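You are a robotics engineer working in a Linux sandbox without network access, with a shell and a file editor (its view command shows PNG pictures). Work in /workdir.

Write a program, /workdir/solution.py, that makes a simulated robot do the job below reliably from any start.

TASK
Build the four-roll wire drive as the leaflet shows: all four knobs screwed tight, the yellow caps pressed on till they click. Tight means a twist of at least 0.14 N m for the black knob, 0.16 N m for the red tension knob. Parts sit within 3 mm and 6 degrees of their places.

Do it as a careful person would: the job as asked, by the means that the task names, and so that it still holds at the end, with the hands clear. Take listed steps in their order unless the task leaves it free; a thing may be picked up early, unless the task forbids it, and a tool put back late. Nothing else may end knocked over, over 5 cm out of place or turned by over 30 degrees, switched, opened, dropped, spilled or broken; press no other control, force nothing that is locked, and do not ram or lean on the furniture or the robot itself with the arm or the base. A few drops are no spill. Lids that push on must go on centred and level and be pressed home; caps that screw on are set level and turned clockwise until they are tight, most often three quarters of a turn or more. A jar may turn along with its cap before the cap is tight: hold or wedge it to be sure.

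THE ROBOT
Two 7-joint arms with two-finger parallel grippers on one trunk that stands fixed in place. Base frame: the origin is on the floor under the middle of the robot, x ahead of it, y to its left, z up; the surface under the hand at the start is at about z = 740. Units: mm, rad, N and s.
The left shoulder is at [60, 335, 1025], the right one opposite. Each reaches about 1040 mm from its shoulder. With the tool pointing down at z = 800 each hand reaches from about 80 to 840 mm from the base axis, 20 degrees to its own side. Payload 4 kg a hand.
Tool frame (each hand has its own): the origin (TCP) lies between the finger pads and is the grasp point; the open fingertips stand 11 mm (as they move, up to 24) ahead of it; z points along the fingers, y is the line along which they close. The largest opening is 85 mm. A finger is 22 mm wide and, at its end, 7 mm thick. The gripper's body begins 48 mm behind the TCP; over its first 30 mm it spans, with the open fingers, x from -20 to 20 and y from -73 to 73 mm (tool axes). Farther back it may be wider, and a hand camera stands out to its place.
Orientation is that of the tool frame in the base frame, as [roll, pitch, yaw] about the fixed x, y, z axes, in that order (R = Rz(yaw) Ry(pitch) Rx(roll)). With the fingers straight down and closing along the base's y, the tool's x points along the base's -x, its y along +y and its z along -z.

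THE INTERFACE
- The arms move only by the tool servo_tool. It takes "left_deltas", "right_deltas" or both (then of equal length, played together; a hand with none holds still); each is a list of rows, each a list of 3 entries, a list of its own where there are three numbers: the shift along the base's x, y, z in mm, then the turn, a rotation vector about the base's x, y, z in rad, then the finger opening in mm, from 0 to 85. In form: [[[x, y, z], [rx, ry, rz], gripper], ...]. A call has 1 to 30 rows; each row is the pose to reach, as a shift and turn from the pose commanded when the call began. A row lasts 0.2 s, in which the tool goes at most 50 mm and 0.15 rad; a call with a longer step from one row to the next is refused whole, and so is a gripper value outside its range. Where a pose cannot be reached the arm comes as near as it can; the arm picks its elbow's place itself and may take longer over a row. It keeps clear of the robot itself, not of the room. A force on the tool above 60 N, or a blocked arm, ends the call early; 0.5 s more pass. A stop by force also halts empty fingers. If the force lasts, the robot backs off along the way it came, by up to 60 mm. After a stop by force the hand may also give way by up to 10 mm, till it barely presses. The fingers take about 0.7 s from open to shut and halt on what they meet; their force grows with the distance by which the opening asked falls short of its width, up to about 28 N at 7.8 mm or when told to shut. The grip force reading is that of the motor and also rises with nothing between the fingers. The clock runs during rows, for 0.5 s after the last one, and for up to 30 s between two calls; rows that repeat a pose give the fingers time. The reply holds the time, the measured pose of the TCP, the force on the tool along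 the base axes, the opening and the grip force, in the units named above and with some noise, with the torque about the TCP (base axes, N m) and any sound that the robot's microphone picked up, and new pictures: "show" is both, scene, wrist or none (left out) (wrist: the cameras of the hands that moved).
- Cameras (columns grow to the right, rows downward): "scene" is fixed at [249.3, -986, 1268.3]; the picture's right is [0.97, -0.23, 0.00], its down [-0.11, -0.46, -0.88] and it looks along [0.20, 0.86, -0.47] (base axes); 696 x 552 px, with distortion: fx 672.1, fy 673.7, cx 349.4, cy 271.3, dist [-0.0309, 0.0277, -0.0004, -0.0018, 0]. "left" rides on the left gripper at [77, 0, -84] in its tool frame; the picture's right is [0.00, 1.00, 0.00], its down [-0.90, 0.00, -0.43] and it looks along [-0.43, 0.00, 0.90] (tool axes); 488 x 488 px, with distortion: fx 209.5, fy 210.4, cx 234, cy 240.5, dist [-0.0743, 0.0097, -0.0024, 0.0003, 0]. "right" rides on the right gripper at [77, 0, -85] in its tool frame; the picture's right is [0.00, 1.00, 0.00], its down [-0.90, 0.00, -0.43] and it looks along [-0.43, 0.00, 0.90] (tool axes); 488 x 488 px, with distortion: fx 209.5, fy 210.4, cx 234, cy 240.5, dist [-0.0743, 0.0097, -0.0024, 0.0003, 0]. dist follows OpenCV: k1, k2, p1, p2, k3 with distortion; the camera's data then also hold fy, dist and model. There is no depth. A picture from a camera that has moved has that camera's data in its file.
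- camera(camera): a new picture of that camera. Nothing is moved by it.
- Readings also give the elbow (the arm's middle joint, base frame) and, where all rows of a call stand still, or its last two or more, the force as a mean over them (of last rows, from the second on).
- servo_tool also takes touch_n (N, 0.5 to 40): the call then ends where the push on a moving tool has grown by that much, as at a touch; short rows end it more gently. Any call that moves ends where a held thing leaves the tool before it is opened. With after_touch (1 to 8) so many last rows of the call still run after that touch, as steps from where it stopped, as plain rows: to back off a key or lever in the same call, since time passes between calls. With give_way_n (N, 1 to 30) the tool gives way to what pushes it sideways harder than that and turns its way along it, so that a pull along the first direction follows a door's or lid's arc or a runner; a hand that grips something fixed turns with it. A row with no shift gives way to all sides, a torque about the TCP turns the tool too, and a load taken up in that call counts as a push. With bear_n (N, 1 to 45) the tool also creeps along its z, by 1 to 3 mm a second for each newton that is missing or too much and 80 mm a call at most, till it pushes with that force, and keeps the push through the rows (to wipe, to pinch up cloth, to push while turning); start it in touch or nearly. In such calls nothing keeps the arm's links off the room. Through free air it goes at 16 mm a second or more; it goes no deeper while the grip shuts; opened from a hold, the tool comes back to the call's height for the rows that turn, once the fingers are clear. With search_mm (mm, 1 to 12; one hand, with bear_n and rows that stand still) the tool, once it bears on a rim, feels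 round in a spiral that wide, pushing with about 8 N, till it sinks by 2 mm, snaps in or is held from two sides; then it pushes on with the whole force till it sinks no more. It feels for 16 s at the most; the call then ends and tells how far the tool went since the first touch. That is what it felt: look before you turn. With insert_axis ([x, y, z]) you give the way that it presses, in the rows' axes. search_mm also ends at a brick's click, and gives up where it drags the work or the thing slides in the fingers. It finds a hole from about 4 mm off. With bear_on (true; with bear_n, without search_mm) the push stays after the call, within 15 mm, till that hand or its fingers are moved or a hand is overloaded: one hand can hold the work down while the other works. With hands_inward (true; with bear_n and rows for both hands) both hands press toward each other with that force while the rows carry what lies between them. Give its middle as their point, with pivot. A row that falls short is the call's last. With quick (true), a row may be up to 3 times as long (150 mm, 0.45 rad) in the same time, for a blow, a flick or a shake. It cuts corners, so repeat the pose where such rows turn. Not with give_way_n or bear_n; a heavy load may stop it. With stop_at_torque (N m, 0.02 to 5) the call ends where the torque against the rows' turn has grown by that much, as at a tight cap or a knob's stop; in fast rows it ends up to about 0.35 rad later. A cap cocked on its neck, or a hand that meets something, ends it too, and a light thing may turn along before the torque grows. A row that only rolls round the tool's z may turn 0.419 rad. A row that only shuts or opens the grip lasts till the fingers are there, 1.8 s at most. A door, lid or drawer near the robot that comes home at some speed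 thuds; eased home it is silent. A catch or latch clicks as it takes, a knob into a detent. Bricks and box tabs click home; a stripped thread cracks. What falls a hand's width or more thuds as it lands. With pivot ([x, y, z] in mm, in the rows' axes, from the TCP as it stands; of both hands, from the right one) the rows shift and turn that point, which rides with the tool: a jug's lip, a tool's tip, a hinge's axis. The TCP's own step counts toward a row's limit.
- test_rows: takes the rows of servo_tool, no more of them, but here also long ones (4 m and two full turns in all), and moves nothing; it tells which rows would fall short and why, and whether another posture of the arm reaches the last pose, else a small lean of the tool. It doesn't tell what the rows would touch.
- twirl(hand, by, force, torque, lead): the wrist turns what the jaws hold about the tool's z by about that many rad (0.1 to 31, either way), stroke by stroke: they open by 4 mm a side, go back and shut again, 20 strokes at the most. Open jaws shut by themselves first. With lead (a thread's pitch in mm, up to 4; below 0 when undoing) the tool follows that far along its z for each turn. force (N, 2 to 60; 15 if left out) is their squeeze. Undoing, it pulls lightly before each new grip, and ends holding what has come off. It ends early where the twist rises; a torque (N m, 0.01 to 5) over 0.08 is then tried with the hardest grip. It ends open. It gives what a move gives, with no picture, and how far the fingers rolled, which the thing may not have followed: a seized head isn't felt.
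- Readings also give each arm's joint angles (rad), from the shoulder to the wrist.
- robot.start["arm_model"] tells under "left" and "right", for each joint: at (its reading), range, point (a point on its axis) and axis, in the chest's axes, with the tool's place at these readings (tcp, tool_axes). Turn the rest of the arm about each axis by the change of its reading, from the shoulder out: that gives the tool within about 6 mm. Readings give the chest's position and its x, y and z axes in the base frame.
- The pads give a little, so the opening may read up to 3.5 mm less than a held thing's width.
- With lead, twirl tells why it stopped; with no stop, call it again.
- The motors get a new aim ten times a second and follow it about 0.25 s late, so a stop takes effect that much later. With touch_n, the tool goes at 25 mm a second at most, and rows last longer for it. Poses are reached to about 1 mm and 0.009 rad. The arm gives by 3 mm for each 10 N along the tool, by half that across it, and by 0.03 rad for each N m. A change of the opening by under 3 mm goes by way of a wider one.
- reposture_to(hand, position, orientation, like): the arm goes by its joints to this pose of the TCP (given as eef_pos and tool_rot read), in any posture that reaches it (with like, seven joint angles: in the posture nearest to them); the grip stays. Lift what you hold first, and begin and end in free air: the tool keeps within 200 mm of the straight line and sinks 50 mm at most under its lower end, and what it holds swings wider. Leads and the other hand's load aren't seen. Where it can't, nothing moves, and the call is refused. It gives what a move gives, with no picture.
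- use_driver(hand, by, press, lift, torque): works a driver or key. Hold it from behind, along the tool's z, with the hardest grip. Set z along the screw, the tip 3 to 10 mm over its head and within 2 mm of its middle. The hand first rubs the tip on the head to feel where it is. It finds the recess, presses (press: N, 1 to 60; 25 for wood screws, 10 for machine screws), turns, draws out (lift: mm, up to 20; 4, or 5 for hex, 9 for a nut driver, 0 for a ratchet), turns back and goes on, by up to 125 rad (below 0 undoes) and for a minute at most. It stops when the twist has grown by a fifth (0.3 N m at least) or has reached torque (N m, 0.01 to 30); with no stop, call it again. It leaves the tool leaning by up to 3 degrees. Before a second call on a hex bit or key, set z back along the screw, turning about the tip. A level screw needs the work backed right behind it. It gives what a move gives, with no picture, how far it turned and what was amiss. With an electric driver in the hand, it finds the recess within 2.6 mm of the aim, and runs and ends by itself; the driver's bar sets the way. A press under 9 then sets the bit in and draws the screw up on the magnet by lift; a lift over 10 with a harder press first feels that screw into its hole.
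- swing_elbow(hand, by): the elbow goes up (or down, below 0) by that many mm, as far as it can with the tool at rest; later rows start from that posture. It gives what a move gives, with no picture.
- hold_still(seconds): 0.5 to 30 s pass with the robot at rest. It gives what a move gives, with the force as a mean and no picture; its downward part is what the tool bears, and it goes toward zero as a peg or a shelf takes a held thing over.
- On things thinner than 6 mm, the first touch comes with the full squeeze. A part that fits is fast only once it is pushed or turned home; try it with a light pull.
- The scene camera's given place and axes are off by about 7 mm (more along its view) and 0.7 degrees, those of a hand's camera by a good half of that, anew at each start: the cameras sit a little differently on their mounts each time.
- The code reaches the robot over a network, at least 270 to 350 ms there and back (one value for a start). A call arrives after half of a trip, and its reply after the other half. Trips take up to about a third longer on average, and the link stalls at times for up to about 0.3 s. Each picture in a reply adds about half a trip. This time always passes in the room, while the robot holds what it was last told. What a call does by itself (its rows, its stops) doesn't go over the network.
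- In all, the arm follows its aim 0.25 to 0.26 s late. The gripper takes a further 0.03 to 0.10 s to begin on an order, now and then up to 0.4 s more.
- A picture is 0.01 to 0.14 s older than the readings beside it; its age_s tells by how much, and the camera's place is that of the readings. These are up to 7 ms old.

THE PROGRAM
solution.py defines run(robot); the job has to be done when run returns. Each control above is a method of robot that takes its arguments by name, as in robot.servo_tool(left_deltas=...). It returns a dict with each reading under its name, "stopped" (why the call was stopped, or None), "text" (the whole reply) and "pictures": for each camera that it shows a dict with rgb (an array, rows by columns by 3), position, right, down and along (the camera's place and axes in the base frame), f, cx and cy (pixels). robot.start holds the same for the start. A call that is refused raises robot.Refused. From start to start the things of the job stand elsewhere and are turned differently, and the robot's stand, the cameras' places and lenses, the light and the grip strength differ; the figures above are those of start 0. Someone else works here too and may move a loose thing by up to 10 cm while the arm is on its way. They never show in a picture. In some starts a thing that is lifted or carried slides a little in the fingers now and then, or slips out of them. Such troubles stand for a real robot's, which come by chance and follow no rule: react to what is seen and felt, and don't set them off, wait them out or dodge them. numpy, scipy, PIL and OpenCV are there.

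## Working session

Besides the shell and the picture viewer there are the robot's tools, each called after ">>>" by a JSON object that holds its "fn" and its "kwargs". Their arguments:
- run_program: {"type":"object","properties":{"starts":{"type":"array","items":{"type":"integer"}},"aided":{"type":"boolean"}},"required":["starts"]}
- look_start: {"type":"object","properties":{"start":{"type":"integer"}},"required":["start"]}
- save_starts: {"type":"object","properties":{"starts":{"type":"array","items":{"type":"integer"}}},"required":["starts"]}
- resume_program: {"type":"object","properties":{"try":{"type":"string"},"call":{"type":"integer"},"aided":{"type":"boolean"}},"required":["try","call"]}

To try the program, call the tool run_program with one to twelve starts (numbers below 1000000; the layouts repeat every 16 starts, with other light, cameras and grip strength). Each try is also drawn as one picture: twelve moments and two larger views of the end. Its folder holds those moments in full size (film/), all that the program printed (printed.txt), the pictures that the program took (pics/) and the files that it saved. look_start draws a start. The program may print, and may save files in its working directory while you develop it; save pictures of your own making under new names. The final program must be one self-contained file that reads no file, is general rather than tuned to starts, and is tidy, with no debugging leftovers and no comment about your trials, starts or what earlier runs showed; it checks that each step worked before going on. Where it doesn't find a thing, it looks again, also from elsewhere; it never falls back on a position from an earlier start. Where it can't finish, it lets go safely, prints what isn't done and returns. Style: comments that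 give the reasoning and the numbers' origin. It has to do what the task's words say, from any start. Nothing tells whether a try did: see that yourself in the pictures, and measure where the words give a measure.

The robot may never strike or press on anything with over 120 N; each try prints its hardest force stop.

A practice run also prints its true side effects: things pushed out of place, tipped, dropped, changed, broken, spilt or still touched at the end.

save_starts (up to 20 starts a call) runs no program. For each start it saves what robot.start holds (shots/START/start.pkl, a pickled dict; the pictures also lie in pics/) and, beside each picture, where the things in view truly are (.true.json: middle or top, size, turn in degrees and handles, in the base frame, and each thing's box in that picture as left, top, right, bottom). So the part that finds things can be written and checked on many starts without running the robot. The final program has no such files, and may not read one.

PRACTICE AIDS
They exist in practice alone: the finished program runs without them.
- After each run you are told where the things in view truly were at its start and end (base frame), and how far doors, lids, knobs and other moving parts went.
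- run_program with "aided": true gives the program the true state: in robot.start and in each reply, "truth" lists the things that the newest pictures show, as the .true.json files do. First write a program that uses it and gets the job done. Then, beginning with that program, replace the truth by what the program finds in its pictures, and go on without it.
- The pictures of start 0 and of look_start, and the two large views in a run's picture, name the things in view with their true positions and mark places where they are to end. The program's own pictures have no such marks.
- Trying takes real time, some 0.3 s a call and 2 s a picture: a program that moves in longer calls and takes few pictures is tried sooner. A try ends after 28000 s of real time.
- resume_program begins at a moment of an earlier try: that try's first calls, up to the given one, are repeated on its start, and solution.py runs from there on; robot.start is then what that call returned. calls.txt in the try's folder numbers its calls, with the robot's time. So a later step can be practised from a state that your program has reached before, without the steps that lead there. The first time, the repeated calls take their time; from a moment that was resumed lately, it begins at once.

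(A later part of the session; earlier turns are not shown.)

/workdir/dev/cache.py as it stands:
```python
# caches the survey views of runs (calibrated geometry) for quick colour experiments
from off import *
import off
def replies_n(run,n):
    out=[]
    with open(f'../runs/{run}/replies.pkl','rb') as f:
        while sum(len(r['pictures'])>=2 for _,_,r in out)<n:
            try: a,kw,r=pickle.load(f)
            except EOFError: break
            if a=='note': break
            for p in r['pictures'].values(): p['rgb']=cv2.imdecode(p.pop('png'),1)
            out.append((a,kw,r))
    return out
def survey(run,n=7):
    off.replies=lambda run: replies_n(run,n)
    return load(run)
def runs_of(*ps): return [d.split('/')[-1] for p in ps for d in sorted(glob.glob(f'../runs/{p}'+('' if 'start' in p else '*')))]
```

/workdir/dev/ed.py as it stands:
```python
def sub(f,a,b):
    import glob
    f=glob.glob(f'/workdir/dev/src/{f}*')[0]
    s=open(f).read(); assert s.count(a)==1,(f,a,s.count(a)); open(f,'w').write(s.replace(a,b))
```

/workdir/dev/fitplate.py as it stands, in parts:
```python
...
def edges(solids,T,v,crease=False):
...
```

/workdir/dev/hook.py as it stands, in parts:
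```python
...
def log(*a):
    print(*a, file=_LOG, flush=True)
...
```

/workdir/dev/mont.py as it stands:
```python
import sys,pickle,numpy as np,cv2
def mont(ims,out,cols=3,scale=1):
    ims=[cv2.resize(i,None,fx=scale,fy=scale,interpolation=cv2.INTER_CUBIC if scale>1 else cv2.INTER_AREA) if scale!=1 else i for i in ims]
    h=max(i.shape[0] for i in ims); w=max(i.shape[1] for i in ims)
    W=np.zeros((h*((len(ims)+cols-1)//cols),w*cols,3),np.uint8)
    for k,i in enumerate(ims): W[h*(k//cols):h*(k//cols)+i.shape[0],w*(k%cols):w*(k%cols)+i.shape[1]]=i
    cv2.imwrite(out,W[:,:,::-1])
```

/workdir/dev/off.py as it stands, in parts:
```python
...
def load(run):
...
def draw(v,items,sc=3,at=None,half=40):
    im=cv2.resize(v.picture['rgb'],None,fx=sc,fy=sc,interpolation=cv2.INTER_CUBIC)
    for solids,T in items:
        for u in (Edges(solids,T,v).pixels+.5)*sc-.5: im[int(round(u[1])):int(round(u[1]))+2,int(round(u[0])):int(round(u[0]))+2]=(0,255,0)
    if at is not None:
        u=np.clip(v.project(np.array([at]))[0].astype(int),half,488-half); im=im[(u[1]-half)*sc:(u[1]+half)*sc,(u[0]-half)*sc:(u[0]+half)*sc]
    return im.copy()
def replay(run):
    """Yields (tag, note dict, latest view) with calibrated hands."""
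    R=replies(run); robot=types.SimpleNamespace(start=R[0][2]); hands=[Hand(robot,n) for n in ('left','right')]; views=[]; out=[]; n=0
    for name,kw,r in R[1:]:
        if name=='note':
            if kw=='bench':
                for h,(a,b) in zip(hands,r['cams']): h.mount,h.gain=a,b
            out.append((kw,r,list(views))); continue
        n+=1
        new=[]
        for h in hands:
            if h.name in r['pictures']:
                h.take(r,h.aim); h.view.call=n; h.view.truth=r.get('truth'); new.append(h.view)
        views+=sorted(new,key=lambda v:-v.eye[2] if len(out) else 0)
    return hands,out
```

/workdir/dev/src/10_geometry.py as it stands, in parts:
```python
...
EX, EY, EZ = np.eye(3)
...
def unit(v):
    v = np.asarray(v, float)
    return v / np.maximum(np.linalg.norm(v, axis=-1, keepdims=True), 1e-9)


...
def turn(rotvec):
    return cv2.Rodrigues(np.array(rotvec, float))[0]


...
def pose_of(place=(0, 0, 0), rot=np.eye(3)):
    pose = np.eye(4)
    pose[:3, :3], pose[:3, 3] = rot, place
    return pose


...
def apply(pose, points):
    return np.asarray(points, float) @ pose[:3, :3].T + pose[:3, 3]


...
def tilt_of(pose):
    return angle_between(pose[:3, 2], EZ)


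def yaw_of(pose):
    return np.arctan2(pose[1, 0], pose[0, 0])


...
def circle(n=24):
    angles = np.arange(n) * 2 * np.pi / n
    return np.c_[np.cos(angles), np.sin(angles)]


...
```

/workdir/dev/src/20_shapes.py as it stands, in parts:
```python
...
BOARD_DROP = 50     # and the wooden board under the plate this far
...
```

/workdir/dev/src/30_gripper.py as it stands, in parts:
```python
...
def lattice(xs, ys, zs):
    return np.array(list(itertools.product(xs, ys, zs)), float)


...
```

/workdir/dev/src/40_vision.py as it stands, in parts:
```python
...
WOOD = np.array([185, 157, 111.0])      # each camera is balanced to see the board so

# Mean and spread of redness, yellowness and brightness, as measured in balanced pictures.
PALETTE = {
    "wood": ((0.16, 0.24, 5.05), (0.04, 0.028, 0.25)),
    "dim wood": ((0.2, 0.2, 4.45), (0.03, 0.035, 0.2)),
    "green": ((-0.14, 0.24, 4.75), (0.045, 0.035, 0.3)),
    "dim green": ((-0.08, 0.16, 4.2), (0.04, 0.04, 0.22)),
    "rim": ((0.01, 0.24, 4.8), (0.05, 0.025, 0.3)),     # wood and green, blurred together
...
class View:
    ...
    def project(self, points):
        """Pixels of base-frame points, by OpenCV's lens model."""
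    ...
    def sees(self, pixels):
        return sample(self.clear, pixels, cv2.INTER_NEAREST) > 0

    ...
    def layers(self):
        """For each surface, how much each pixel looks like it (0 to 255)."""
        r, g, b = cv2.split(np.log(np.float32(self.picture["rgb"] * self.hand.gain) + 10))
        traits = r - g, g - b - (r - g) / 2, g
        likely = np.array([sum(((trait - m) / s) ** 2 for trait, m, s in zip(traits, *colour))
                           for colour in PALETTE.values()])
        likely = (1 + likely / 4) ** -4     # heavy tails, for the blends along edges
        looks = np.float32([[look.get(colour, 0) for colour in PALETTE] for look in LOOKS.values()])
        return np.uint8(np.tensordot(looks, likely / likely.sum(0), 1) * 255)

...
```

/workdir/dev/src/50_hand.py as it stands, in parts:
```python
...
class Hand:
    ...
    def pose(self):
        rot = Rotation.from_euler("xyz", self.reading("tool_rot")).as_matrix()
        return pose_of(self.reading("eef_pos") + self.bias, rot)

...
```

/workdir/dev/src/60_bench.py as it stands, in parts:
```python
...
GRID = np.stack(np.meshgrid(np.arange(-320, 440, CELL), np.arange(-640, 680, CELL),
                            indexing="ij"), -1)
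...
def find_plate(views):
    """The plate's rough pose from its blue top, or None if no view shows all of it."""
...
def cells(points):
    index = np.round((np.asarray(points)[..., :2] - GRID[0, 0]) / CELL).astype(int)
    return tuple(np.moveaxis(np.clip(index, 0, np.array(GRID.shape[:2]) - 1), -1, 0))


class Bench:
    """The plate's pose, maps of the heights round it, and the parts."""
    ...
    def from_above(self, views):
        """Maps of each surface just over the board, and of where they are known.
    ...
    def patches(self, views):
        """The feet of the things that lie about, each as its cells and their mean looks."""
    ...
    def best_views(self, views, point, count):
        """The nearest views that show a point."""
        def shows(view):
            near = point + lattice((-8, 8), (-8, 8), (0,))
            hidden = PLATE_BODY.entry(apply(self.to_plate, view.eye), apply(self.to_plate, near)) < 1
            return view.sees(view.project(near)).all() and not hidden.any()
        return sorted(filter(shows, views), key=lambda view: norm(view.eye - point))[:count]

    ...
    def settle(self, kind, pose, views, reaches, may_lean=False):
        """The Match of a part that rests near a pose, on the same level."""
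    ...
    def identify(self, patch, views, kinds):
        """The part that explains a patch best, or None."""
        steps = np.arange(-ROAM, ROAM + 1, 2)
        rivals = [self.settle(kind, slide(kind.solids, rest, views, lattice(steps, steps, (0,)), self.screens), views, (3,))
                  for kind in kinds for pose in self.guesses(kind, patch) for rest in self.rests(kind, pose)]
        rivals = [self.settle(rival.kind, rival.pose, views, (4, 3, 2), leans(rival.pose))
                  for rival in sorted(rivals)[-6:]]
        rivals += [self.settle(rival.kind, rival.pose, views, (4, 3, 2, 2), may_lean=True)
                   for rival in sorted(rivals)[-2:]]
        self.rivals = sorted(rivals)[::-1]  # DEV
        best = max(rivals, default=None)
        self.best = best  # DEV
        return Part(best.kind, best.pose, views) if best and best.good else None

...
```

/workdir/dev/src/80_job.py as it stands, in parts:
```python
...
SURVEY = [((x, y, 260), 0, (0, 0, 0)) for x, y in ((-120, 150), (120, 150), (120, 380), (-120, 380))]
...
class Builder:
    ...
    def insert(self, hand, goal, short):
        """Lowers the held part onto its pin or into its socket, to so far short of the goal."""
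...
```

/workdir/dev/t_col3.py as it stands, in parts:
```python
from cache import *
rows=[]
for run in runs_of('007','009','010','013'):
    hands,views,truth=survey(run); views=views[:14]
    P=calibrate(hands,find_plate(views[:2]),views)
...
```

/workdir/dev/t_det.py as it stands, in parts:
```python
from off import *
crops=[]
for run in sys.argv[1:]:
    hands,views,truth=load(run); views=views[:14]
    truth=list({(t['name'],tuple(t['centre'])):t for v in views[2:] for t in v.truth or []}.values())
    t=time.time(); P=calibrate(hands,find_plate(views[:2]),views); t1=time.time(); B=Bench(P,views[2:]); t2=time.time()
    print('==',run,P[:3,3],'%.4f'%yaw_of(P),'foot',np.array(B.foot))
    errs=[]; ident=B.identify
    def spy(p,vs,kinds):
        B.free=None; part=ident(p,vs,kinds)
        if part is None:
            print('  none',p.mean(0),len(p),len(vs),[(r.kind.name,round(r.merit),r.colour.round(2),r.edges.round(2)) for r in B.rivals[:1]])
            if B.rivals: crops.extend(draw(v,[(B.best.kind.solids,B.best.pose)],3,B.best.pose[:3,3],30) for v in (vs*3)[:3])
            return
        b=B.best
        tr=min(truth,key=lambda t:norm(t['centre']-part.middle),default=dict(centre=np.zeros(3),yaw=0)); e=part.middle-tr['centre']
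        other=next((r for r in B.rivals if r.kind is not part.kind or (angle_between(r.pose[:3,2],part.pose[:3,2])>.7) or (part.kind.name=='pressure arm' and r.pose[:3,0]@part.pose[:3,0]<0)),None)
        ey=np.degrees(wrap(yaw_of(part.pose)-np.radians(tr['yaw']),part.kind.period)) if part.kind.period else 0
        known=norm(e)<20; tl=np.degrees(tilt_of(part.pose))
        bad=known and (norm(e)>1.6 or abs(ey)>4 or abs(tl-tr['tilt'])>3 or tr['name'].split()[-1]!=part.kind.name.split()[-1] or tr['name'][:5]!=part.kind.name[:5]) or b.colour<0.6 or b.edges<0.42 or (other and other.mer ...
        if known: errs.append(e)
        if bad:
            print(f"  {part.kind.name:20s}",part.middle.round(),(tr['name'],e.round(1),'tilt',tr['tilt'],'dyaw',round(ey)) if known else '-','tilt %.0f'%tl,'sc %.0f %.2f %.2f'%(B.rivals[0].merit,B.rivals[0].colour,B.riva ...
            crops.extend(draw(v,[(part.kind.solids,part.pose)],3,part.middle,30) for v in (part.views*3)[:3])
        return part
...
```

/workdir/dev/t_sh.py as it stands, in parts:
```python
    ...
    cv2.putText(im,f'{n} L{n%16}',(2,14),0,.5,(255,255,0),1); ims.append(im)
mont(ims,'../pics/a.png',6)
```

```bash
cd /workdir/dev; cp -r src src_v010; cat > /tmp/e.py <<'E'
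import sys; sys.path.insert(0,'/workdir/dev')
from ed import sub
sub('40','''WOOD = np.array([185, 157, 111.0])      # each camera is balanced to see the board so
''','''BLUE = np.array([77, 99, 112.0])    # each camera is balanced to see the plate in this hue
''')
sub('40','''    "wood": ((0.16, 0.24, 5.05), (0.04, 0.028, 0.25)),
''','''    "wood": ((0.16, 0.24, 5.0), (0.04, 0.028, 0.25)),
    "lit wood": ((0.16, 0.24, 5.12), (0.035, 0.025, 0.2)),      # strong light bleaches these two,
    "pale wood": ((0.13, 0.21, 5.18), (0.03, 0.02, 0.15)),      # so each camera measures them anew
''')
sub('40','''LOOKS = {
    "wood": {"wood": 1, "dim wood": 1, "rim": 0.5},
    "green": {"green": 1, "dim green": 1, "rim": 1},
    "bench": {"wood": 1, "dim wood": 1, "green": 1, "dim green": 1, "rim": 1},
''','''WOODS = {colour: 1 for colour in PALETTE if "wood" in colour}
LOOKS = {
    "wood": {**WOODS, "rim": 0.5},
    "green": {"green": 1, "dim green": 1, "rim": 1},
    "bench": {**WOODS, "green": 1, "dim green": 1, "rim": 1},
''')
sub('40','''def sample(image''','''def traits(rgb):
    """Redness, yellowness and brightness."""
    r, g, b = np.moveaxis(np.log(np.float32(rgb) + 10), -1, 0)
    return np.array([r - g, g - b - (r - g) / 2, g])


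def sample(image''')
sub('40','''        r, g, b = cv2.split(np.log(np.float32(self.picture["rgb"] * self.hand.gain) + 10))
        traits = r - g, g - b - (r - g) / 2, g
        likely = np.array([sum(((trait - m) / s) ** 2 for trait, m, s in zip(traits, *colour))
                           for colour in PALETTE.values()])
''','''        seen = traits(self.picture["rgb"] * self.hand.gain)
        likely = np.array([sum(((trait - m) / s) ** 2 for trait, m, s in zip(seen, *colour))
                           for colour in self.hand.palette.values()])
''')
sub('50','''        self.gain = np.ones(3)      # white balance
''','''        self.gain = np.ones(3)      # white balance
        self.palette = dict(PALETTE)
''')
sub('60','''def calibrate(hands, plate, views):
    """Sets each camera's white balance and mount, and gives the plate's exact pose."""
    wood = apply(plate, lattice(np.arange(-170, 120, 20), np.r_[-350:-170:20, 190:370:20], (-BOARD_DROP,)))
    for hand in hands:
        colours = [sample(view.picture["rgb"], pixels)[view.sees(pixels)]
                   for view in views if view.hand is hand for pixels in [view.project(wood)]]
        hand.gain = WOOD / np.median(np.vstack(colours[-len(SURVEY):]), 0)
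''','''def learn_colours(hand, plate, views):
    """Balances a camera on the plate, which is too dark to bleach, and notes the board's looks."""
    def colours(xs, ys, z):
        points = apply(plate, lattice(xs, ys, (z,)))
        return np.vstack([sample(view.picture["rgb"], pixels)[view.sees(pixels)]
                          for view in views if view.hand is hand for pixels in [view.project(points)]])

    wood = colours(np.r_[-170:120:10], np.r_[-350:-170:10, 190:370:10], -BOARD_DROP)
    gain = BLUE / np.median(colours(np.r_[-50:50:10], np.r_[-110:110:10], 0), 0)
    hand.gain = gain * 157 / np.median(wood[:, 1] * gain[1])    # the palette's brightness for it
    wood = traits(wood * hand.gain)
    richness = wood[1] + wood[0] / 2
    for colour, share in (("lit wood", 1), ("pale wood", 0.3)):
        mean = np.median(wood[:, richness <= np.quantile(richness, share)], 1)
        hand.palette[colour] = mean, PALETTE[colour][1]


def calibrate(hands, plate, views):
    """Sets each camera's colours and mount, and gives the plate's exact pose."""
    for hand in hands:
        learn_colours(hand, plate, views)
''')
sub('80',"cams=[(h.mount, h.gain) for","cams=[(h.mount, h.gain, h.palette) for")
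E
python3 /tmp/e.py
python3 - <<'E'
s=open('/workdir/dev/off.py').read()
s=s.replace("for h,(a,b) in zip(hands,r['cams']): h.mount,h.gain=a,b","for h,c in zip(hands,r['cams']): h.mount=c[0]; learn_colours(h,r['plate'],views)")
open('/workdir/dev/off.py','w').write(s)
s=open('/workdir/dev/t_det.py').read()
s=s.replace("from off import *","from cache import *").replace("for run in sys.argv[1:]:","for run in runs_of(*sys.argv[1:]):").replace("=load(run)","=survey(run)")
s=s.replace("print('==',run,P[:3,3],'%.4f'%yaw_of(P),'foot',np.array(B.foot))","print('==',run,P[:3,3].round(1),'foot',np.array(B.foot).round(),'board',*B.corners)")
s=s.replace("r.colour.round(2),r.edges.round(2))","'%.2f %.2f'%(r.colour,r.edges))").replace("B.free and 'free %.0f %.2f tilt %.0f'%(B.free.merit,B.free.edges,np.degrees(tilt_of(B.free.pose))),","")
open('/workdir/dev/t_det.py','w').write(s)
E
export OMP_NUM_THREADS=1; (python3 t_det.py 010 > o1.txt 2>&1 &  python3 t_det.py 013 > o2.txt 2>&1; wait); cat o1.txt o2.txt | sed 's/  */ /g; s/\[ /[/g'
```

```text
== 010_start17 [534.1 -110.4 799.9] foot [-0. 199. -280. 147.] board [-195. -391.] [137. 391.]
 counts [0, 0, 0, 0, 0, 0, 0, 0, 0, 0] err [-0.61 -0.58 -0.11] [0.38 0.19 0.05] t 1.2 0.8 15.1
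== 010_start18 [584.4 39.8 799.9] foot [-0. 201. -133. 292.] board [-195. -397.] [135. 391.]
 none [-144.07 -335.56] 27 4 [('yellow axle cap', 24, '0.37 0.46')]
 none [-139. 664.] 14 2 [('yellow axle cap', -139, '0.16 0.23')]
 grooved drive roll [567. -195. 756.] ('grooved drive roll', array([-1. , -0.2, -0.1]), 'tilt', 0, 'dyaw', 0) tilt 0 sc 552 0.57 0.64 next ('white wire guide', 165, 90) 4
 brass wire guide [596. -375. 758.] ('brass wire guide', array([-1. , -0.2, -0.1]), 'tilt', 0, 'dyaw', -5) tilt 0 sc 303 0.67 0.62 next None 4
 none [20.71 323.53] 17 3 [('yellow axle cap', 28, '0.36 0.52')]
 none [73.6 -387. ] 20 3 [('white wire guide', -40, '0.37 0.23')]
 none [84. -378.6] 20 3 [('white wire guide', -33, '0.39 0.21')]
 white wire guide [672. 175. 768.] ('white wire guide', array([-0.3, -0.5, -0.1]), 'tilt', 0, 'dyaw', -1) tilt 0 sc 245 0.59 0.46 next ('grooved drive roll', 94, 90) 4
 none [104.23 -375.54] 35 3 [('white wire guide', 92, '0.51 0.26')]
 none [127.5 -374.4] 20 3 [('white wire guide', 86, '0.51 0.28')]
 counts [-1, -1, 0, 0, -1, 0, 0, -2, 0, 0] err [-0.63 -0.26 -0.09] [0.33 0.23 0.03] t 1.0 0.9 10.9
== 010_start19 [534.5 -159.6 800.6] foot [-0. 190. -284. 142.] board [-195. -391.] [137. 391.]
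 counts [0, 0, 0, 0, 0, 0, 0, 0, 0, 0] err [0.02 0.27 0.52] [0.2 0.38 0.13] t 1.1 1.1 15.6
== 010_start21 [434.7 -10.3 799.8] foot [-0. 189. -282. 144.] board [-195. -391.] [137. 391.]
 none [140. -18.] 17 4 []
 counts [0, 0, 0, 0, 0, 0, 0, 0, 0, 0] err [-0.21 -0.64 -0.17] [0.19 0.36 0.31] t 1.2 0.9 19.6
== 010_start22 [435. -9.7 800.1] foot [-0. 200. -141. 287.] board [-195. -391.] [137. 391.]
 counts [0, 0, 0, 0, 0, 0, 0, 0, 0, 0] err [0.04 0.17 0.03] [0.43 0.3 0.07] t 1.1 0.8 18.5
== 010_start29 [584.7 -58.9 800.4] foot [-0. 201. -200. 228.] board [-195. -391.] [135. 391.]
 black pressure roll [383. -324. 754.] ('black pressure roll', array([0.3, 1.3, 1. ]), 'tilt', 24, 'dyaw', 0) tilt 24 sc 965 0.84 0.73 next ('black pressure roll', 607, 45) 4
 yellow axle cap [600. 379. 748.] ('yellow axle cap', array([-1.2, 1.5, 0.3]), 'tilt', 88, 'dyaw', 0) tilt 90 sc 243 0.81 0.81 next ('yellow axle cap', 224, 90) 3
 black knob [746. 51. 755.] ('black knob', array([-0.8, 0.7, 1.8]), 'tilt', 90, 'dyaw', 0) tilt 90 sc 355 0.79 0.56 next ('black knob', 116, 0) 4
 counts [0, 0, 0, 0, 0, 0, 0, 0, 0, 0] err [-0.38 1.08 0.56] [0.42 0.23 0.37] t 1.2 0.8 13.8
== 010_start30 [435.4 -9.6 800.1] foot [0. 202. -234. 190.] board [-195. -391.] [135. 391.]
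 counts [0, 0, 0, 0, 0, 0, 0, 0, 0, 0] err [0.42 0.46 0.04] [0.24 0.18 0.13] t 1.2 0.9 14.4
== 010_start48 [485.5 -59.6 799.7] foot [-0. 179. -279. 148.] board [-195. -391.] [137. 391.]
 brass wire guide [296. -303. 768.] ('brass wire guide', array([0.9, 0.1, -0.3]), 'tilt', 0, 'dyaw', 6) tilt 0 sc 348 0.76 0.74 next None 4
 pressure arm [573. -478. 762.] ('pressure arm', array([1.3, 0.1, -1.3]), 'tilt', 9, 'dyaw', 0) tilt 7 sc 2088 0.88 0.81 next ('pressure arm', 1885, 6) 2
 counts [0, 0, 0, 0, 0, 0, 0, 0, 0, 0] err [0.61 0.42 -0.35] [0.32 0.26 0.32] t 1.1 0.8 20.6
== 013_start1000 [434.9 -159.9 799.8] foot [0. 175. -250. 177.] board [-195. -389.] [135. 391.]
 counts [0, 0, 0, 0, 0, 0, 0, 0, 0, 0] err [-0.12 0.21 -0.22] [0.37 0.27 0.05] t 1.2 0.8 14.3
== 013_start1010 [584.8 39.8 800. ] foot [-0. 201. -133. 292.] board [-195. -389.] [135. 389.]
 pressure arm [704. -346. 767.] ('pressure arm', array([-0. , 0.1, 0.4]), 'tilt', 0, 'dyaw', -1) tilt 1 sc 1836 0.88 0.84 next ('pressure arm', 1804, 0) 3
 none [274.87 331.53] 30 1 [('white wire guide', 53, '0.88 0.30')]
 counts [0, 0, 0, 0, 0, 0, 0, 0, 0, 0] err [-0.03 -0.19 0.04] [0.27 0.23 0.12] t 1.1 0.8 12.2
== 013_start1014 [434.9 -9.2 799.9] foot [-0. 200. -140. 287.] board [-195. -391.] [135. 391.]
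 none [268. 328.] 29 1 [('white wire guide', -31, '0.09 0.48')]
 counts [0, 0, 0, 0, 0, 0, 0, 0, 0, 0] err [-0.01 0.67 -0.17] [0.24 0.2 0.06] t 1.2 1.0 18.1
== 013_start1015 [435.8 40.7 800.1] foot [0. 173. -187. 241.] board [-195. -391.] [137. 391.]
 black pressure roll [224. 282. 752.] ('black pressure roll', array([1.3, 1. , 0.5]), 'tilt', 17, 'dyaw', 0) tilt 17 sc 493 0.83 0.71 next None 4
 black pressure roll [231. -106. 753.] ('black pressure roll', array([1.7, 0.6, 0.8]), 'tilt', 21, 'dyaw', 0) tilt 21 sc 594 0.81 0.68 next ('black pressure roll', 354, 24) 4
 counts [0, 0, 0, 0, 0, 0, 0, 0, 0, 0] err [1.03 0.65 0.15] [0.3 0.21 0.2 ] t 1.2 0.9 15.8
== 013_start1022 [434.7 -10.2 800.9] foot [0. 202. -234. 192.] board [-195. -391.] [137. 391.]
 black knob [217. -150. 755.] ('black knob', array([0.5, -0.6, 2.3]), 'tilt', 90, 'dyaw', 0) tilt 90 sc 280 0.75 0.64 next ('black knob', 61, 0) 4
 none [-210.95 -136.53] 19 4 [('yellow axle cap', -20, '0.31 0.43')]
 counts [0, 0, 0, 0, 0, 0, 0, 0, 0, 0] err [-0.03 -0.18 0.97] [0.23 0.26 0.35] t 1.0 0.8 16.6
== 013_start1023 [535. -110.5 799.9] foot [0. 185. -152. 273.] board [-195. -389.] [135. 389.]
 counts [0, 0, 0, 0, 0, 0, 0, 0, 0, 0] err [0.19 -0.57 -0.03] [0.36 0.24 0.18] t 1.2 0.9 13.7
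== 013_start1028 [585.4 40. 799.9] foot [0. 190. -163. 264.] board [-195. -389.] [135. 391.]
 none [153.15 -205.46] 26 3 [('yellow axle cap', -18, '0.29 0.44')]
 counts [0, 0, 0, 0, 0, 0, 0, 0, 0, 0] err [0.66 0.11 -0.05] [0.32 0.29 0.34] t 1.1 0.8 19.6
== 013_start1058 [584.8 40.1 800.1] foot [-0. 201. -133. 293.] board [-195. -389.] [135. 391.]
 none [-152.94 -270.85] 189 4 [('brass pinion', 493, '0.49 0.63')]
 brass wire guide [597. -375. 758.] ('brass wire guide', array([-0.3, 0.1, 0.1]), 'tilt', 0, 'dyaw', -4) tilt 0 sc 425 0.77 0.65 next ('yellow axle cap', 125, 0) 4
 pressure arm [704. -346. 767.] ('pressure arm', array([0. , 0.3, 0.1]), 'tilt', 0, 'dyaw', 179) tilt 0 sc 1801 0.88 0.63 next ('pressure arm', 1797, 2) 3
 counts [0, -1, 0, 0, 0, 0, 0, 0, 0, 0] err [-0.03 0.07 0.11] [0.26 0.26 0.06] t 1.2 0.8 13.2
```

```bash
cd /workdir/dev; cat > t_m.py <<'E'
from cache import *
out=[]
for run in runs_of(*sys.argv[1:]):
    hands,views,truth=survey(run); views=views[:14]
    P=calibrate(hands,find_plate(views[:2]),views); views=views[2:]; B=Bench(P,views)
    pts=apply(B.plate,np.dstack([GRID,np.full(GRID.shape[:2],-48)])); tot=0;w=1e-6
    for v in views:
        px=v.project(pts); st=unit(v.eye-pts)[...,2]; k=(v.sees(px)&(st>.55))*st**4
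        tot=tot+k[...,None]*sample(v.picture['rgb'],px)*v.hand.gain; w=w+k
    im=np.uint8(np.clip(1.25*tot/w[...,None],0,255))
    for m,c in ((B.open,(0,255,0)),(B.fixed>B.ground,(255,0,0))):
        im[m&~ndimage.binary_erosion(m)]=c
    for p,_ in B.patches(views):
        m=np.zeros(im.shape[:2],bool); m[cells(p)]=1; im[m&~ndimage.binary_erosion(m)]=(255,0,255)
    L,_=B.from_above(views)
    for i in (im,np.uint8(np.dstack([L['brass'],L['bench']*.7,L['white']])*255)):
        out.append(cv2.resize(i[30:290,90:570][::-1,::-1],None,fx=1.5,fy=1.5))
mont(out,'../pics/a.png',2)
E
python3 t_m.py 010_start18 013_start1058
```

```text
(no output)
```

View /workdir/pics/a.png

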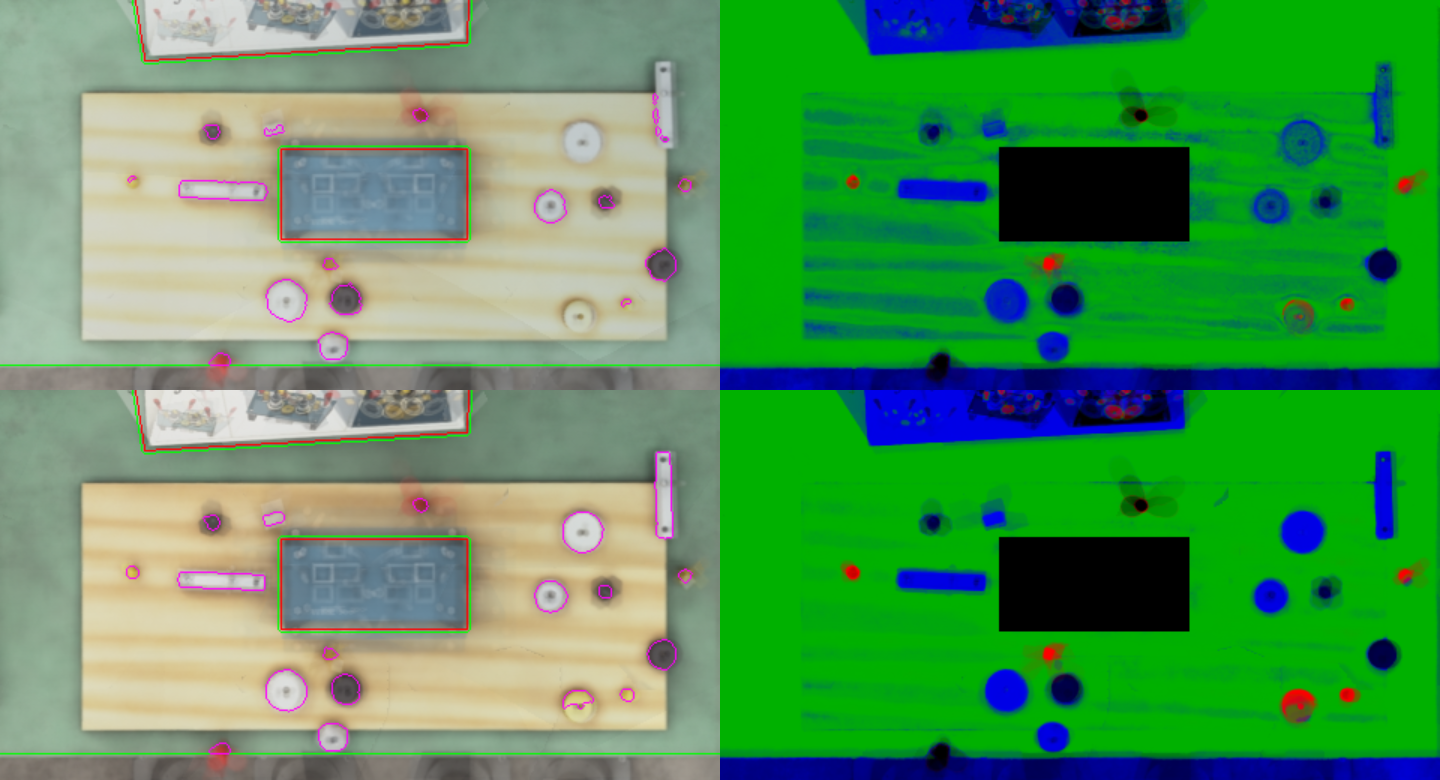

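```bash
cd /workdir/dev; cat > t_x.py <<'E'
from cache import *
crops=[]
for run in ('010_start18','013_start1058'):
    hands,views,truth=survey(run,11 if '1058' in run else 7); 
    P=calibrate(hands,find_plate(views[:2]),views[:14]); views=views[2:]; B=Bench(P,views[:12])
    for h in hands: print(h.palette['lit wood'][0],h.palette['pale wood'][0])
    for name,c,top,r in (('pinion',(423,-232,756),6,12),('cap',(601,362,758),8,2),('cap',(440,-296,758),8,2),('gear',(655,-238,756),6,15),('arm',(704,-346,756),6,4)):
        c=np.array(c,float); vs=B.best_views(views,c,8)
        print(run,name,*[np.median(traits(sample(v.picture['rgb'],v.project(c+np.c_[r*circle(12),np.full(12,top)]))*v.hand.gain),1) for v in vs[:5]])
        crops+=[draw(v,[],2,c,45) for v in (vs*8)[:8]] if name!='gear' else []
mont(crops,'../pics/a.png',8)
E
python3 t_x.py
```

```text
[0.01 0.14 5.12] [-0.    0.07  5.13]
[-0.02  0.12  5.12] [-0.03  0.04  5.14]
010_start18 pinion [-0.03  0.03  5.25] [-0.03  0.24  5.11] [-0.03  0.03  5.15] [-0.03  0.03  5.11] [-0.01  0.38  5.09]
010_start18 cap [-0.    0.27  5.11] [-0.01  0.16  5.18] [-0.01  0.15  5.23]
010_start18 cap [-0.04  0.15  5.25] [-0.02  0.37  5.11] [-0.03  0.3   5.13] [-0.01  0.23  5.1 ] [0.03 0.43 5.15]
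010_start18 gear [-0.04  0.01  5.11] [-0.04  0.01  5.24] [-0.04  0.01  5.13]
010_start18 arm [-0.04  0.01  5.1 ] [-0.04  0.01  5.09] [-0.04  0.    5.17]
[0.07 0.2  5.12] [0.03 0.15 5.18]
[0.06 0.21 5.12] [0.01 0.13 5.18]
013_start1058 pinion [-0.01  0.25  5.14] [0.06 0.61 5.16] [0.07 0.63 5.19] [-0.    0.31  5.27] [0.03 0.51 5.18]
013_start1058 cap [0.02 0.51 5.22] [0.01 0.47 5.21] [0.02 0.52 5.24] [0.02 0.55 5.27] [0.01 0.47 5.28]
013_start1058 cap [-0.01  0.5   5.12] [0.01 0.59 5.28] [0.01 0.63 5.23] [0.01 0.6  5.2 ] [0.01 0.61 5.27]
013_start1058 gear [-0.02  0.02  5.24] [-0.02  0.01  5.24] [-0.02  0.02  5.14] [-0.02  0.02  5.23] [-0.02  0.02  5.24]
013_start1058 arm [-0.02  0.01  5.19] [-0.02  0.01  5.19] [-0.02  0.01  5.18] [-0.02  0.01  4.92] [-0.02  0.    5.19]
```

View /workdir/pics/a.png

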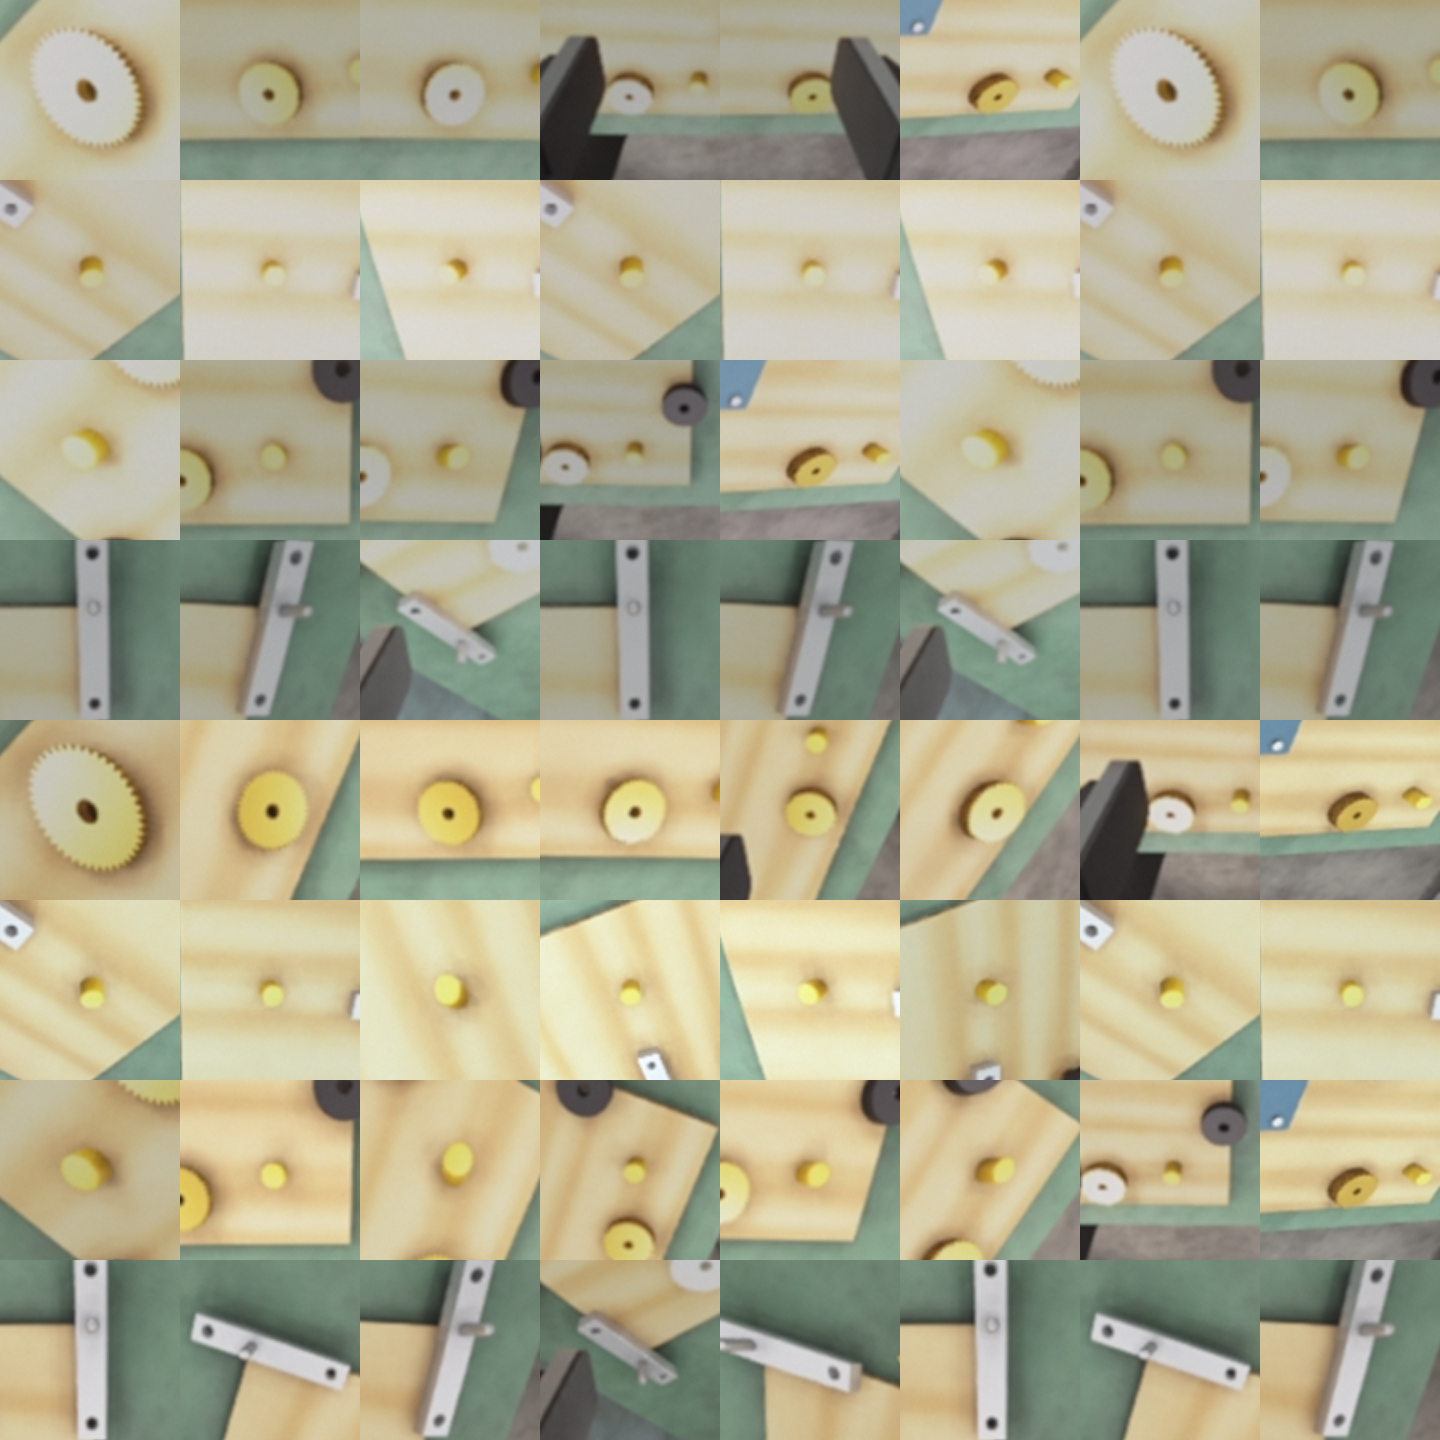

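```bash
cd /workdir/dev; cat > /tmp/e.py <<'E'
import sys,re; sys.path.insert(0,'/workdir/dev')
from ed import sub
s=open('/workdir/dev/src/40_vision.py').read()
a=s.index('# Mean and spread of redness'); b=s.index('def traits')
s=s[:a]+'''# Colours as measured in balanced pictures: mean and spread of redness, yellowness and
# brightness, and the surfaces that may look so. Metal mirrors the room, black has a sheen.
PALETTE = [
    ((0.16, 0.24, 5.05), (0.04, 0.028, 0.25), dict(wood=1, bench=1)),
    ((0.2, 0.2, 4.45), (0.03, 0.035, 0.2), dict(wood=1, bench=1)),
    ((0.01, 0.24, 4.8), (0.05, 0.025, 0.25), dict(wood=0.5, green=1, bench=1)),
    ((-0.15, 0.24, 4.75), (0.045, 0.035, 0.3), dict(green=1, bench=1)),
    ((-0.08, 0.16, 4.2), (0.04, 0.04, 0.22), dict(green=1, bench=1)),
    ((-0.22, 0.0, 4.6), (0.05, 0.03, 0.35), dict(blue=1)),
    ((0.22, 0.58, 4.9), (0.1, 0.08, 0.35), dict(brass=1, yellow=0.7)),
    ((0.34, 0.43, 4.2), (0.05, 0.09, 0.22), dict(brass=1, yellow=0.5)),
    ((0.16, 0.9, 5.1), (0.08, 0.12, 0.35), dict(brass=0.7, yellow=1)),
    ((0.02, 0.55, 5.2), (0.05, 0.12, 0.2), dict(brass=0.9, yellow=1)),
    ((-0.01, 0.32, 5.2), (0.035, 0.06, 0.13), dict(brass=0.9, yellow=1)),
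    ((0.92, -0.35, 4.25), (0.13, 0.1, 0.35), dict(red=1)),
    ((0.02, 0.06, 5.35), (0.03, 0.028, 0.15), dict(white=1, steel=0.9, pin=0.6)),
    ((0.07, 0.12, 4.8), (0.04, 0.03, 0.28), dict(white=1, steel=0.8, pin=1, black=0.2)),
    ((0.02, 0.02, 5.1), (0.04, 0.03, 0.22), dict(white=0.9, steel=1, pin=1, black=0.3)),
    ((0.05, 0.0, 4.6), (0.045, 0.035, 0.15), dict(white=0.5, steel=1, pin=1, black=0.8)),
    ((0.07, -0.02, 4.1), (0.05, 0.045, 0.22), dict(white=0.2, steel=0.5, pin=1, black=1)),
]
SURFACES = sorted({surface for _, _, surfaces in PALETTE for surface in surfaces} | {"hole"})


'''+s[b:]
open('/workdir/dev/src/40_vision.py','w').write(s)
sub('40','''        likely = np.array([sum(((trait - m) / s) ** 2 for trait, m, s in zip(seen, *colour))
                           for colour in self.hand.palette.values()])
''','''        likely = np.array([sum(((trait - m) / s) ** 2 for trait, m, s in zip(seen, mean, spread))
                           for mean, spread, _ in self.hand.palette])
''')
sub('40','''        looks = np.float32([[look.get(colour, 0) for colour in PALETTE] for look in LOOKS.values()])
''','''        looks = np.float32([[surfaces.get(surface, 0.7 if surface == "hole" else 0)
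                             for _, _, surfaces in self.hand.palette] for surface in SURFACES])
''')
sub('50','self.palette = dict(PALETTE)','self.palette = list(PALETTE)')
s=open('/workdir/dev/src/60_bench.py').read()
a=s.index('def learn_colours'); b=s.index('def calibrate')
s=s[:a]+'''def learn_colours(hand, plate, views):
    """Balances a camera on the plate, and adds the colours that depend on the light.

    Strong light bleaches the board and the tops of the light parts, till they look alike.
    """
    def colours(xs, ys, z):
        points = apply(plate, lattice(xs, ys, (z,)))
        return np.vstack([sample(view.picture["rgb"], pixels)[view.sees(pixels)]
                          for view in views for pixels in [view.project(points)]])

    wood = colours(np.r_[-170:120:10], np.r_[-350:-170:10, 190:370:10], -BOARD_DROP)
    gain = BLUE / np.median(colours(np.r_[-50:50:10], np.r_[-110:110:10], 0), 0)
    hand.gain = gain * 157 / np.median(wood[:, 1] * gain[1])    # the palette's brightness for it
    wood = traits(wood * hand.gain).T
    richness = wood @ (0.5, 1, 0)       # 0.27 or more where it is not bleached
    for share, spread in ((1, (0.03, 0.025, 0.2)), (0.3, (0.02, 0.016, 0.15))):
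        mean = np.median(wood[richness <= np.quantile(richness, share)], 0)
        doubt = np.clip(1 - mean @ (0.5, 1, 0) / 0.27, 0, 0.4)
        hand.palette.append((mean, spread, dict(wood=1, bench=1, white=doubt, steel=doubt,
                                                brass=doubt, yellow=doubt)))
    pixels = np.vstack([view.picture["rgb"][::2, ::2].reshape(-1, 3) for view in views])
    glare = np.median(traits(pixels[pixels[:, 2] >= np.quantile(pixels[:, 2], 0.99)] * hand.gain), 1)
    hand.palette.append((glare, (0.015, 0.014, 0.2), dict(white=1, steel=1, pin=0.6, brass=0.9)))


'''+s[b:]
s=s.replace("learn_colours(hand, plate, views)\n    near","learn_colours(hand, plate, [view for view in views if view.hand is hand])\n    near")
open('/workdir/dev/src/60_bench.py','w').write(s)
sub('60','''        rivals += [self.settle(rival.kind, rival.pose, views, (4, 3, 2, 2), may_lean=True)
                   for rival in sorted(rivals)[-2:]]
''','''        rivals += [self.settle(rival.kind, rival.pose, views, (4, 3, 2, 2), may_lean=True)
                   for rival in sorted(rivals)[-2:]]
        # Only its axle tells one end of a pressure arm from the other.
        rivals += [self.settle(rival.kind, rival.pose @ pose_of(rot=turn(EZ * np.pi)), views, (2,))
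                   for rival in sorted(rivals)[-2:] if rival.kind.period > np.pi]
''')
s=open('/workdir/dev/off.py').read()
s=s.replace("learn_colours(h,r['plate'],views)","learn_colours(h,r['plate'],[v for v in views if v.hand is h])")
open('/workdir/dev/off.py','w').write(s)
E
python3 /tmp/e.py
cat > det.sh <<'E'
#!/bin/bash
# usage: det.sh "runsA" "runsB"
cd /workdir/dev; export OMP_NUM_THREADS=1 OPENBLAS_NUM_THREADS=1
python3 t_det.py $1 > o1.txt 2>&1 &
python3 t_det.py $2 > o2.txt 2>&1; wait
cat o1.txt o2.txt | sed 's/  */ /g; s/\[ /[/g; s/counts \[0, 0, 0, 0, 0, 0, 0, 0, 0, 0\]/OK/; s/ foot.*//' | awk '/^==/{printf "%s", $2; next}{print}'
E
chmod +x det.sh; ./det.sh 010 013
```

```text
010_start17 OK err [-0.62 -0.58 -0.1 ] [0.38 0.2 0.05] t 1.3 0.9 14.3
010_start18 none [-168.84 -279.98] 100 4 [('grooved drive roll', 231, '0.53 0.39')]
 brass wire guide [596. -375. 758.] ('brass wire guide', array([-1. , -0.2, -0.1]), 'tilt', 0, 'dyaw', -4) tilt 0 sc 343 0.73 0.62 next ('yellow axle cap', 117, 90) 4
 counts [0, -1, 0, 0, 0, 0, 0, 0, 0, 0] err [-0.62 -0.22 -0.08] [0.33 0.23 0.07] t 1.1 1.0 16.3
010_start19 OK err [0.03 0.28 0.53] [0.21 0.39 0.13] t 1.1 0.9 16.2
010_start21 none [140. -19.] 14 4 []
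 OK err [-0.22 -0.63 -0.15] [0.19 0.36 0.31] t 1.1 0.9 18.4
010_start22 OK err [0.01 0.17 0.05] [0.47 0.3 0.06] t 1.1 0.8 17.3
010_start29 black pressure roll [383. -324. 754.] ('black pressure roll', array([0.3, 1.3, 1.1]), 'tilt', 24, 'dyaw', 0) tilt 24 sc 953 0.83 0.72 next ('black pressure roll', 570, 62) 4
 yellow axle cap [600. 380. 748.] ('yellow axle cap', array([-1.2, 1.5, 0.3]), 'tilt', 88, 'dyaw', 0) tilt 90 sc 262 0.87 0.81 next ('yellow axle cap', 246, 90) 3
 black knob [746. 51. 755.] ('black knob', array([-0.8, 0.8, 1.8]), 'tilt', 90, 'dyaw', 0) tilt 90 sc 352 0.79 0.56 next ('black knob', 113, 0) 4
 OK err [-0.37 1.09 0.56] [0.42 0.22 0.37] t 1.3 0.9 14.3
010_start30 OK err [0.41 0.46 0.05] [0.24 0.18 0.13] t 1.3 1.0 15.7
010_start48 pressure arm [573. -478. 762.] ('pressure arm', array([1.3, 0.1, -1.3]), 'tilt', 9, 'dyaw', 0) tilt 7 sc 2071 0.87 0.81 next ('pressure arm', 1871, 7) 2
 OK err [0.61 0.43 -0.35] [0.3 0.26 0.32] t 1.2 0.8 17.2
013_start1000 OK err [-0.12 0.21 -0.22] [0.38 0.28 0.05] t 1.3 0.9 14.1
013_start1010 none [274.87 331.53] 30 1 [('white wire guide', 63, '0.93 0.29')]
 OK err [-0.04 -0.19 0.04] [0.28 0.23 0.12] t 1.2 0.8 14.1
013_start1014 none [268. 328.] 29 1 [('brass wire guide', -3, '0.02 0.53')]
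 OK err [-0.03 0.66 -0.19] [0.24 0.2 0.06] t 1.2 0.9 15.5
013_start1015 black pressure roll [224. 282. 752.] ('black pressure roll', array([1.3, 1. , 0.5]), 'tilt', 17, 'dyaw', 0) tilt 17 sc 488 0.82 0.71 next None 4
 black pressure roll [231. -106. 753.] ('black pressure roll', array([1.6, 0.6, 0.8]), 'tilt', 21, 'dyaw', 0) tilt 21 sc 582 0.80 0.69 next ('black pressure roll', 343, 25) 4
 OK err [1.03 0.65 0.15] [0.28 0.22 0.2 ] t 1.3 1.0 15.5
013_start1022 black knob [217. -150. 755.] ('black knob', array([0.5, -0.7, 2.3]), 'tilt', 90, 'dyaw', 0) tilt 90 sc 285 0.75 0.65 next ('black knob', 55, 0) 4
 none [-210.76 -136.95] 21 4 [('yellow axle cap', -15, '0.33 0.43')]
 OK err [-0.03 -0.18 0.98] [0.24 0.27 0.35] t 1.1 0.9 14.8
013_start1023 none [-180.03 346.56] 79 4 [('white wire guide', 205, '0.56 0.24')]
 OK err [0.18 -0.57 -0.03] [0.36 0.24 0.18] t 1.3 0.9 14.8
013_start1028 OK err [0.66 0.1 -0.06] [0.33 0.29 0.33] t 1.2 0.8 19.2
013_start1058 none [-178.76 -279.31] 29 4 [('brass wire guide', 253, '0.70 0.26')]
 brass wire guide [597. -375. 758.] ('brass wire guide', array([-0.3, 0.1, 0.1]), 'tilt', 0, 'dyaw', -5) tilt 0 sc 451 0.80 0.66 next ('yellow axle cap', 131, 0) 4
 OK err [-0.02 0.09 0.11] [0.27 0.26 0.05] t 1.3 1.1 12.8
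```

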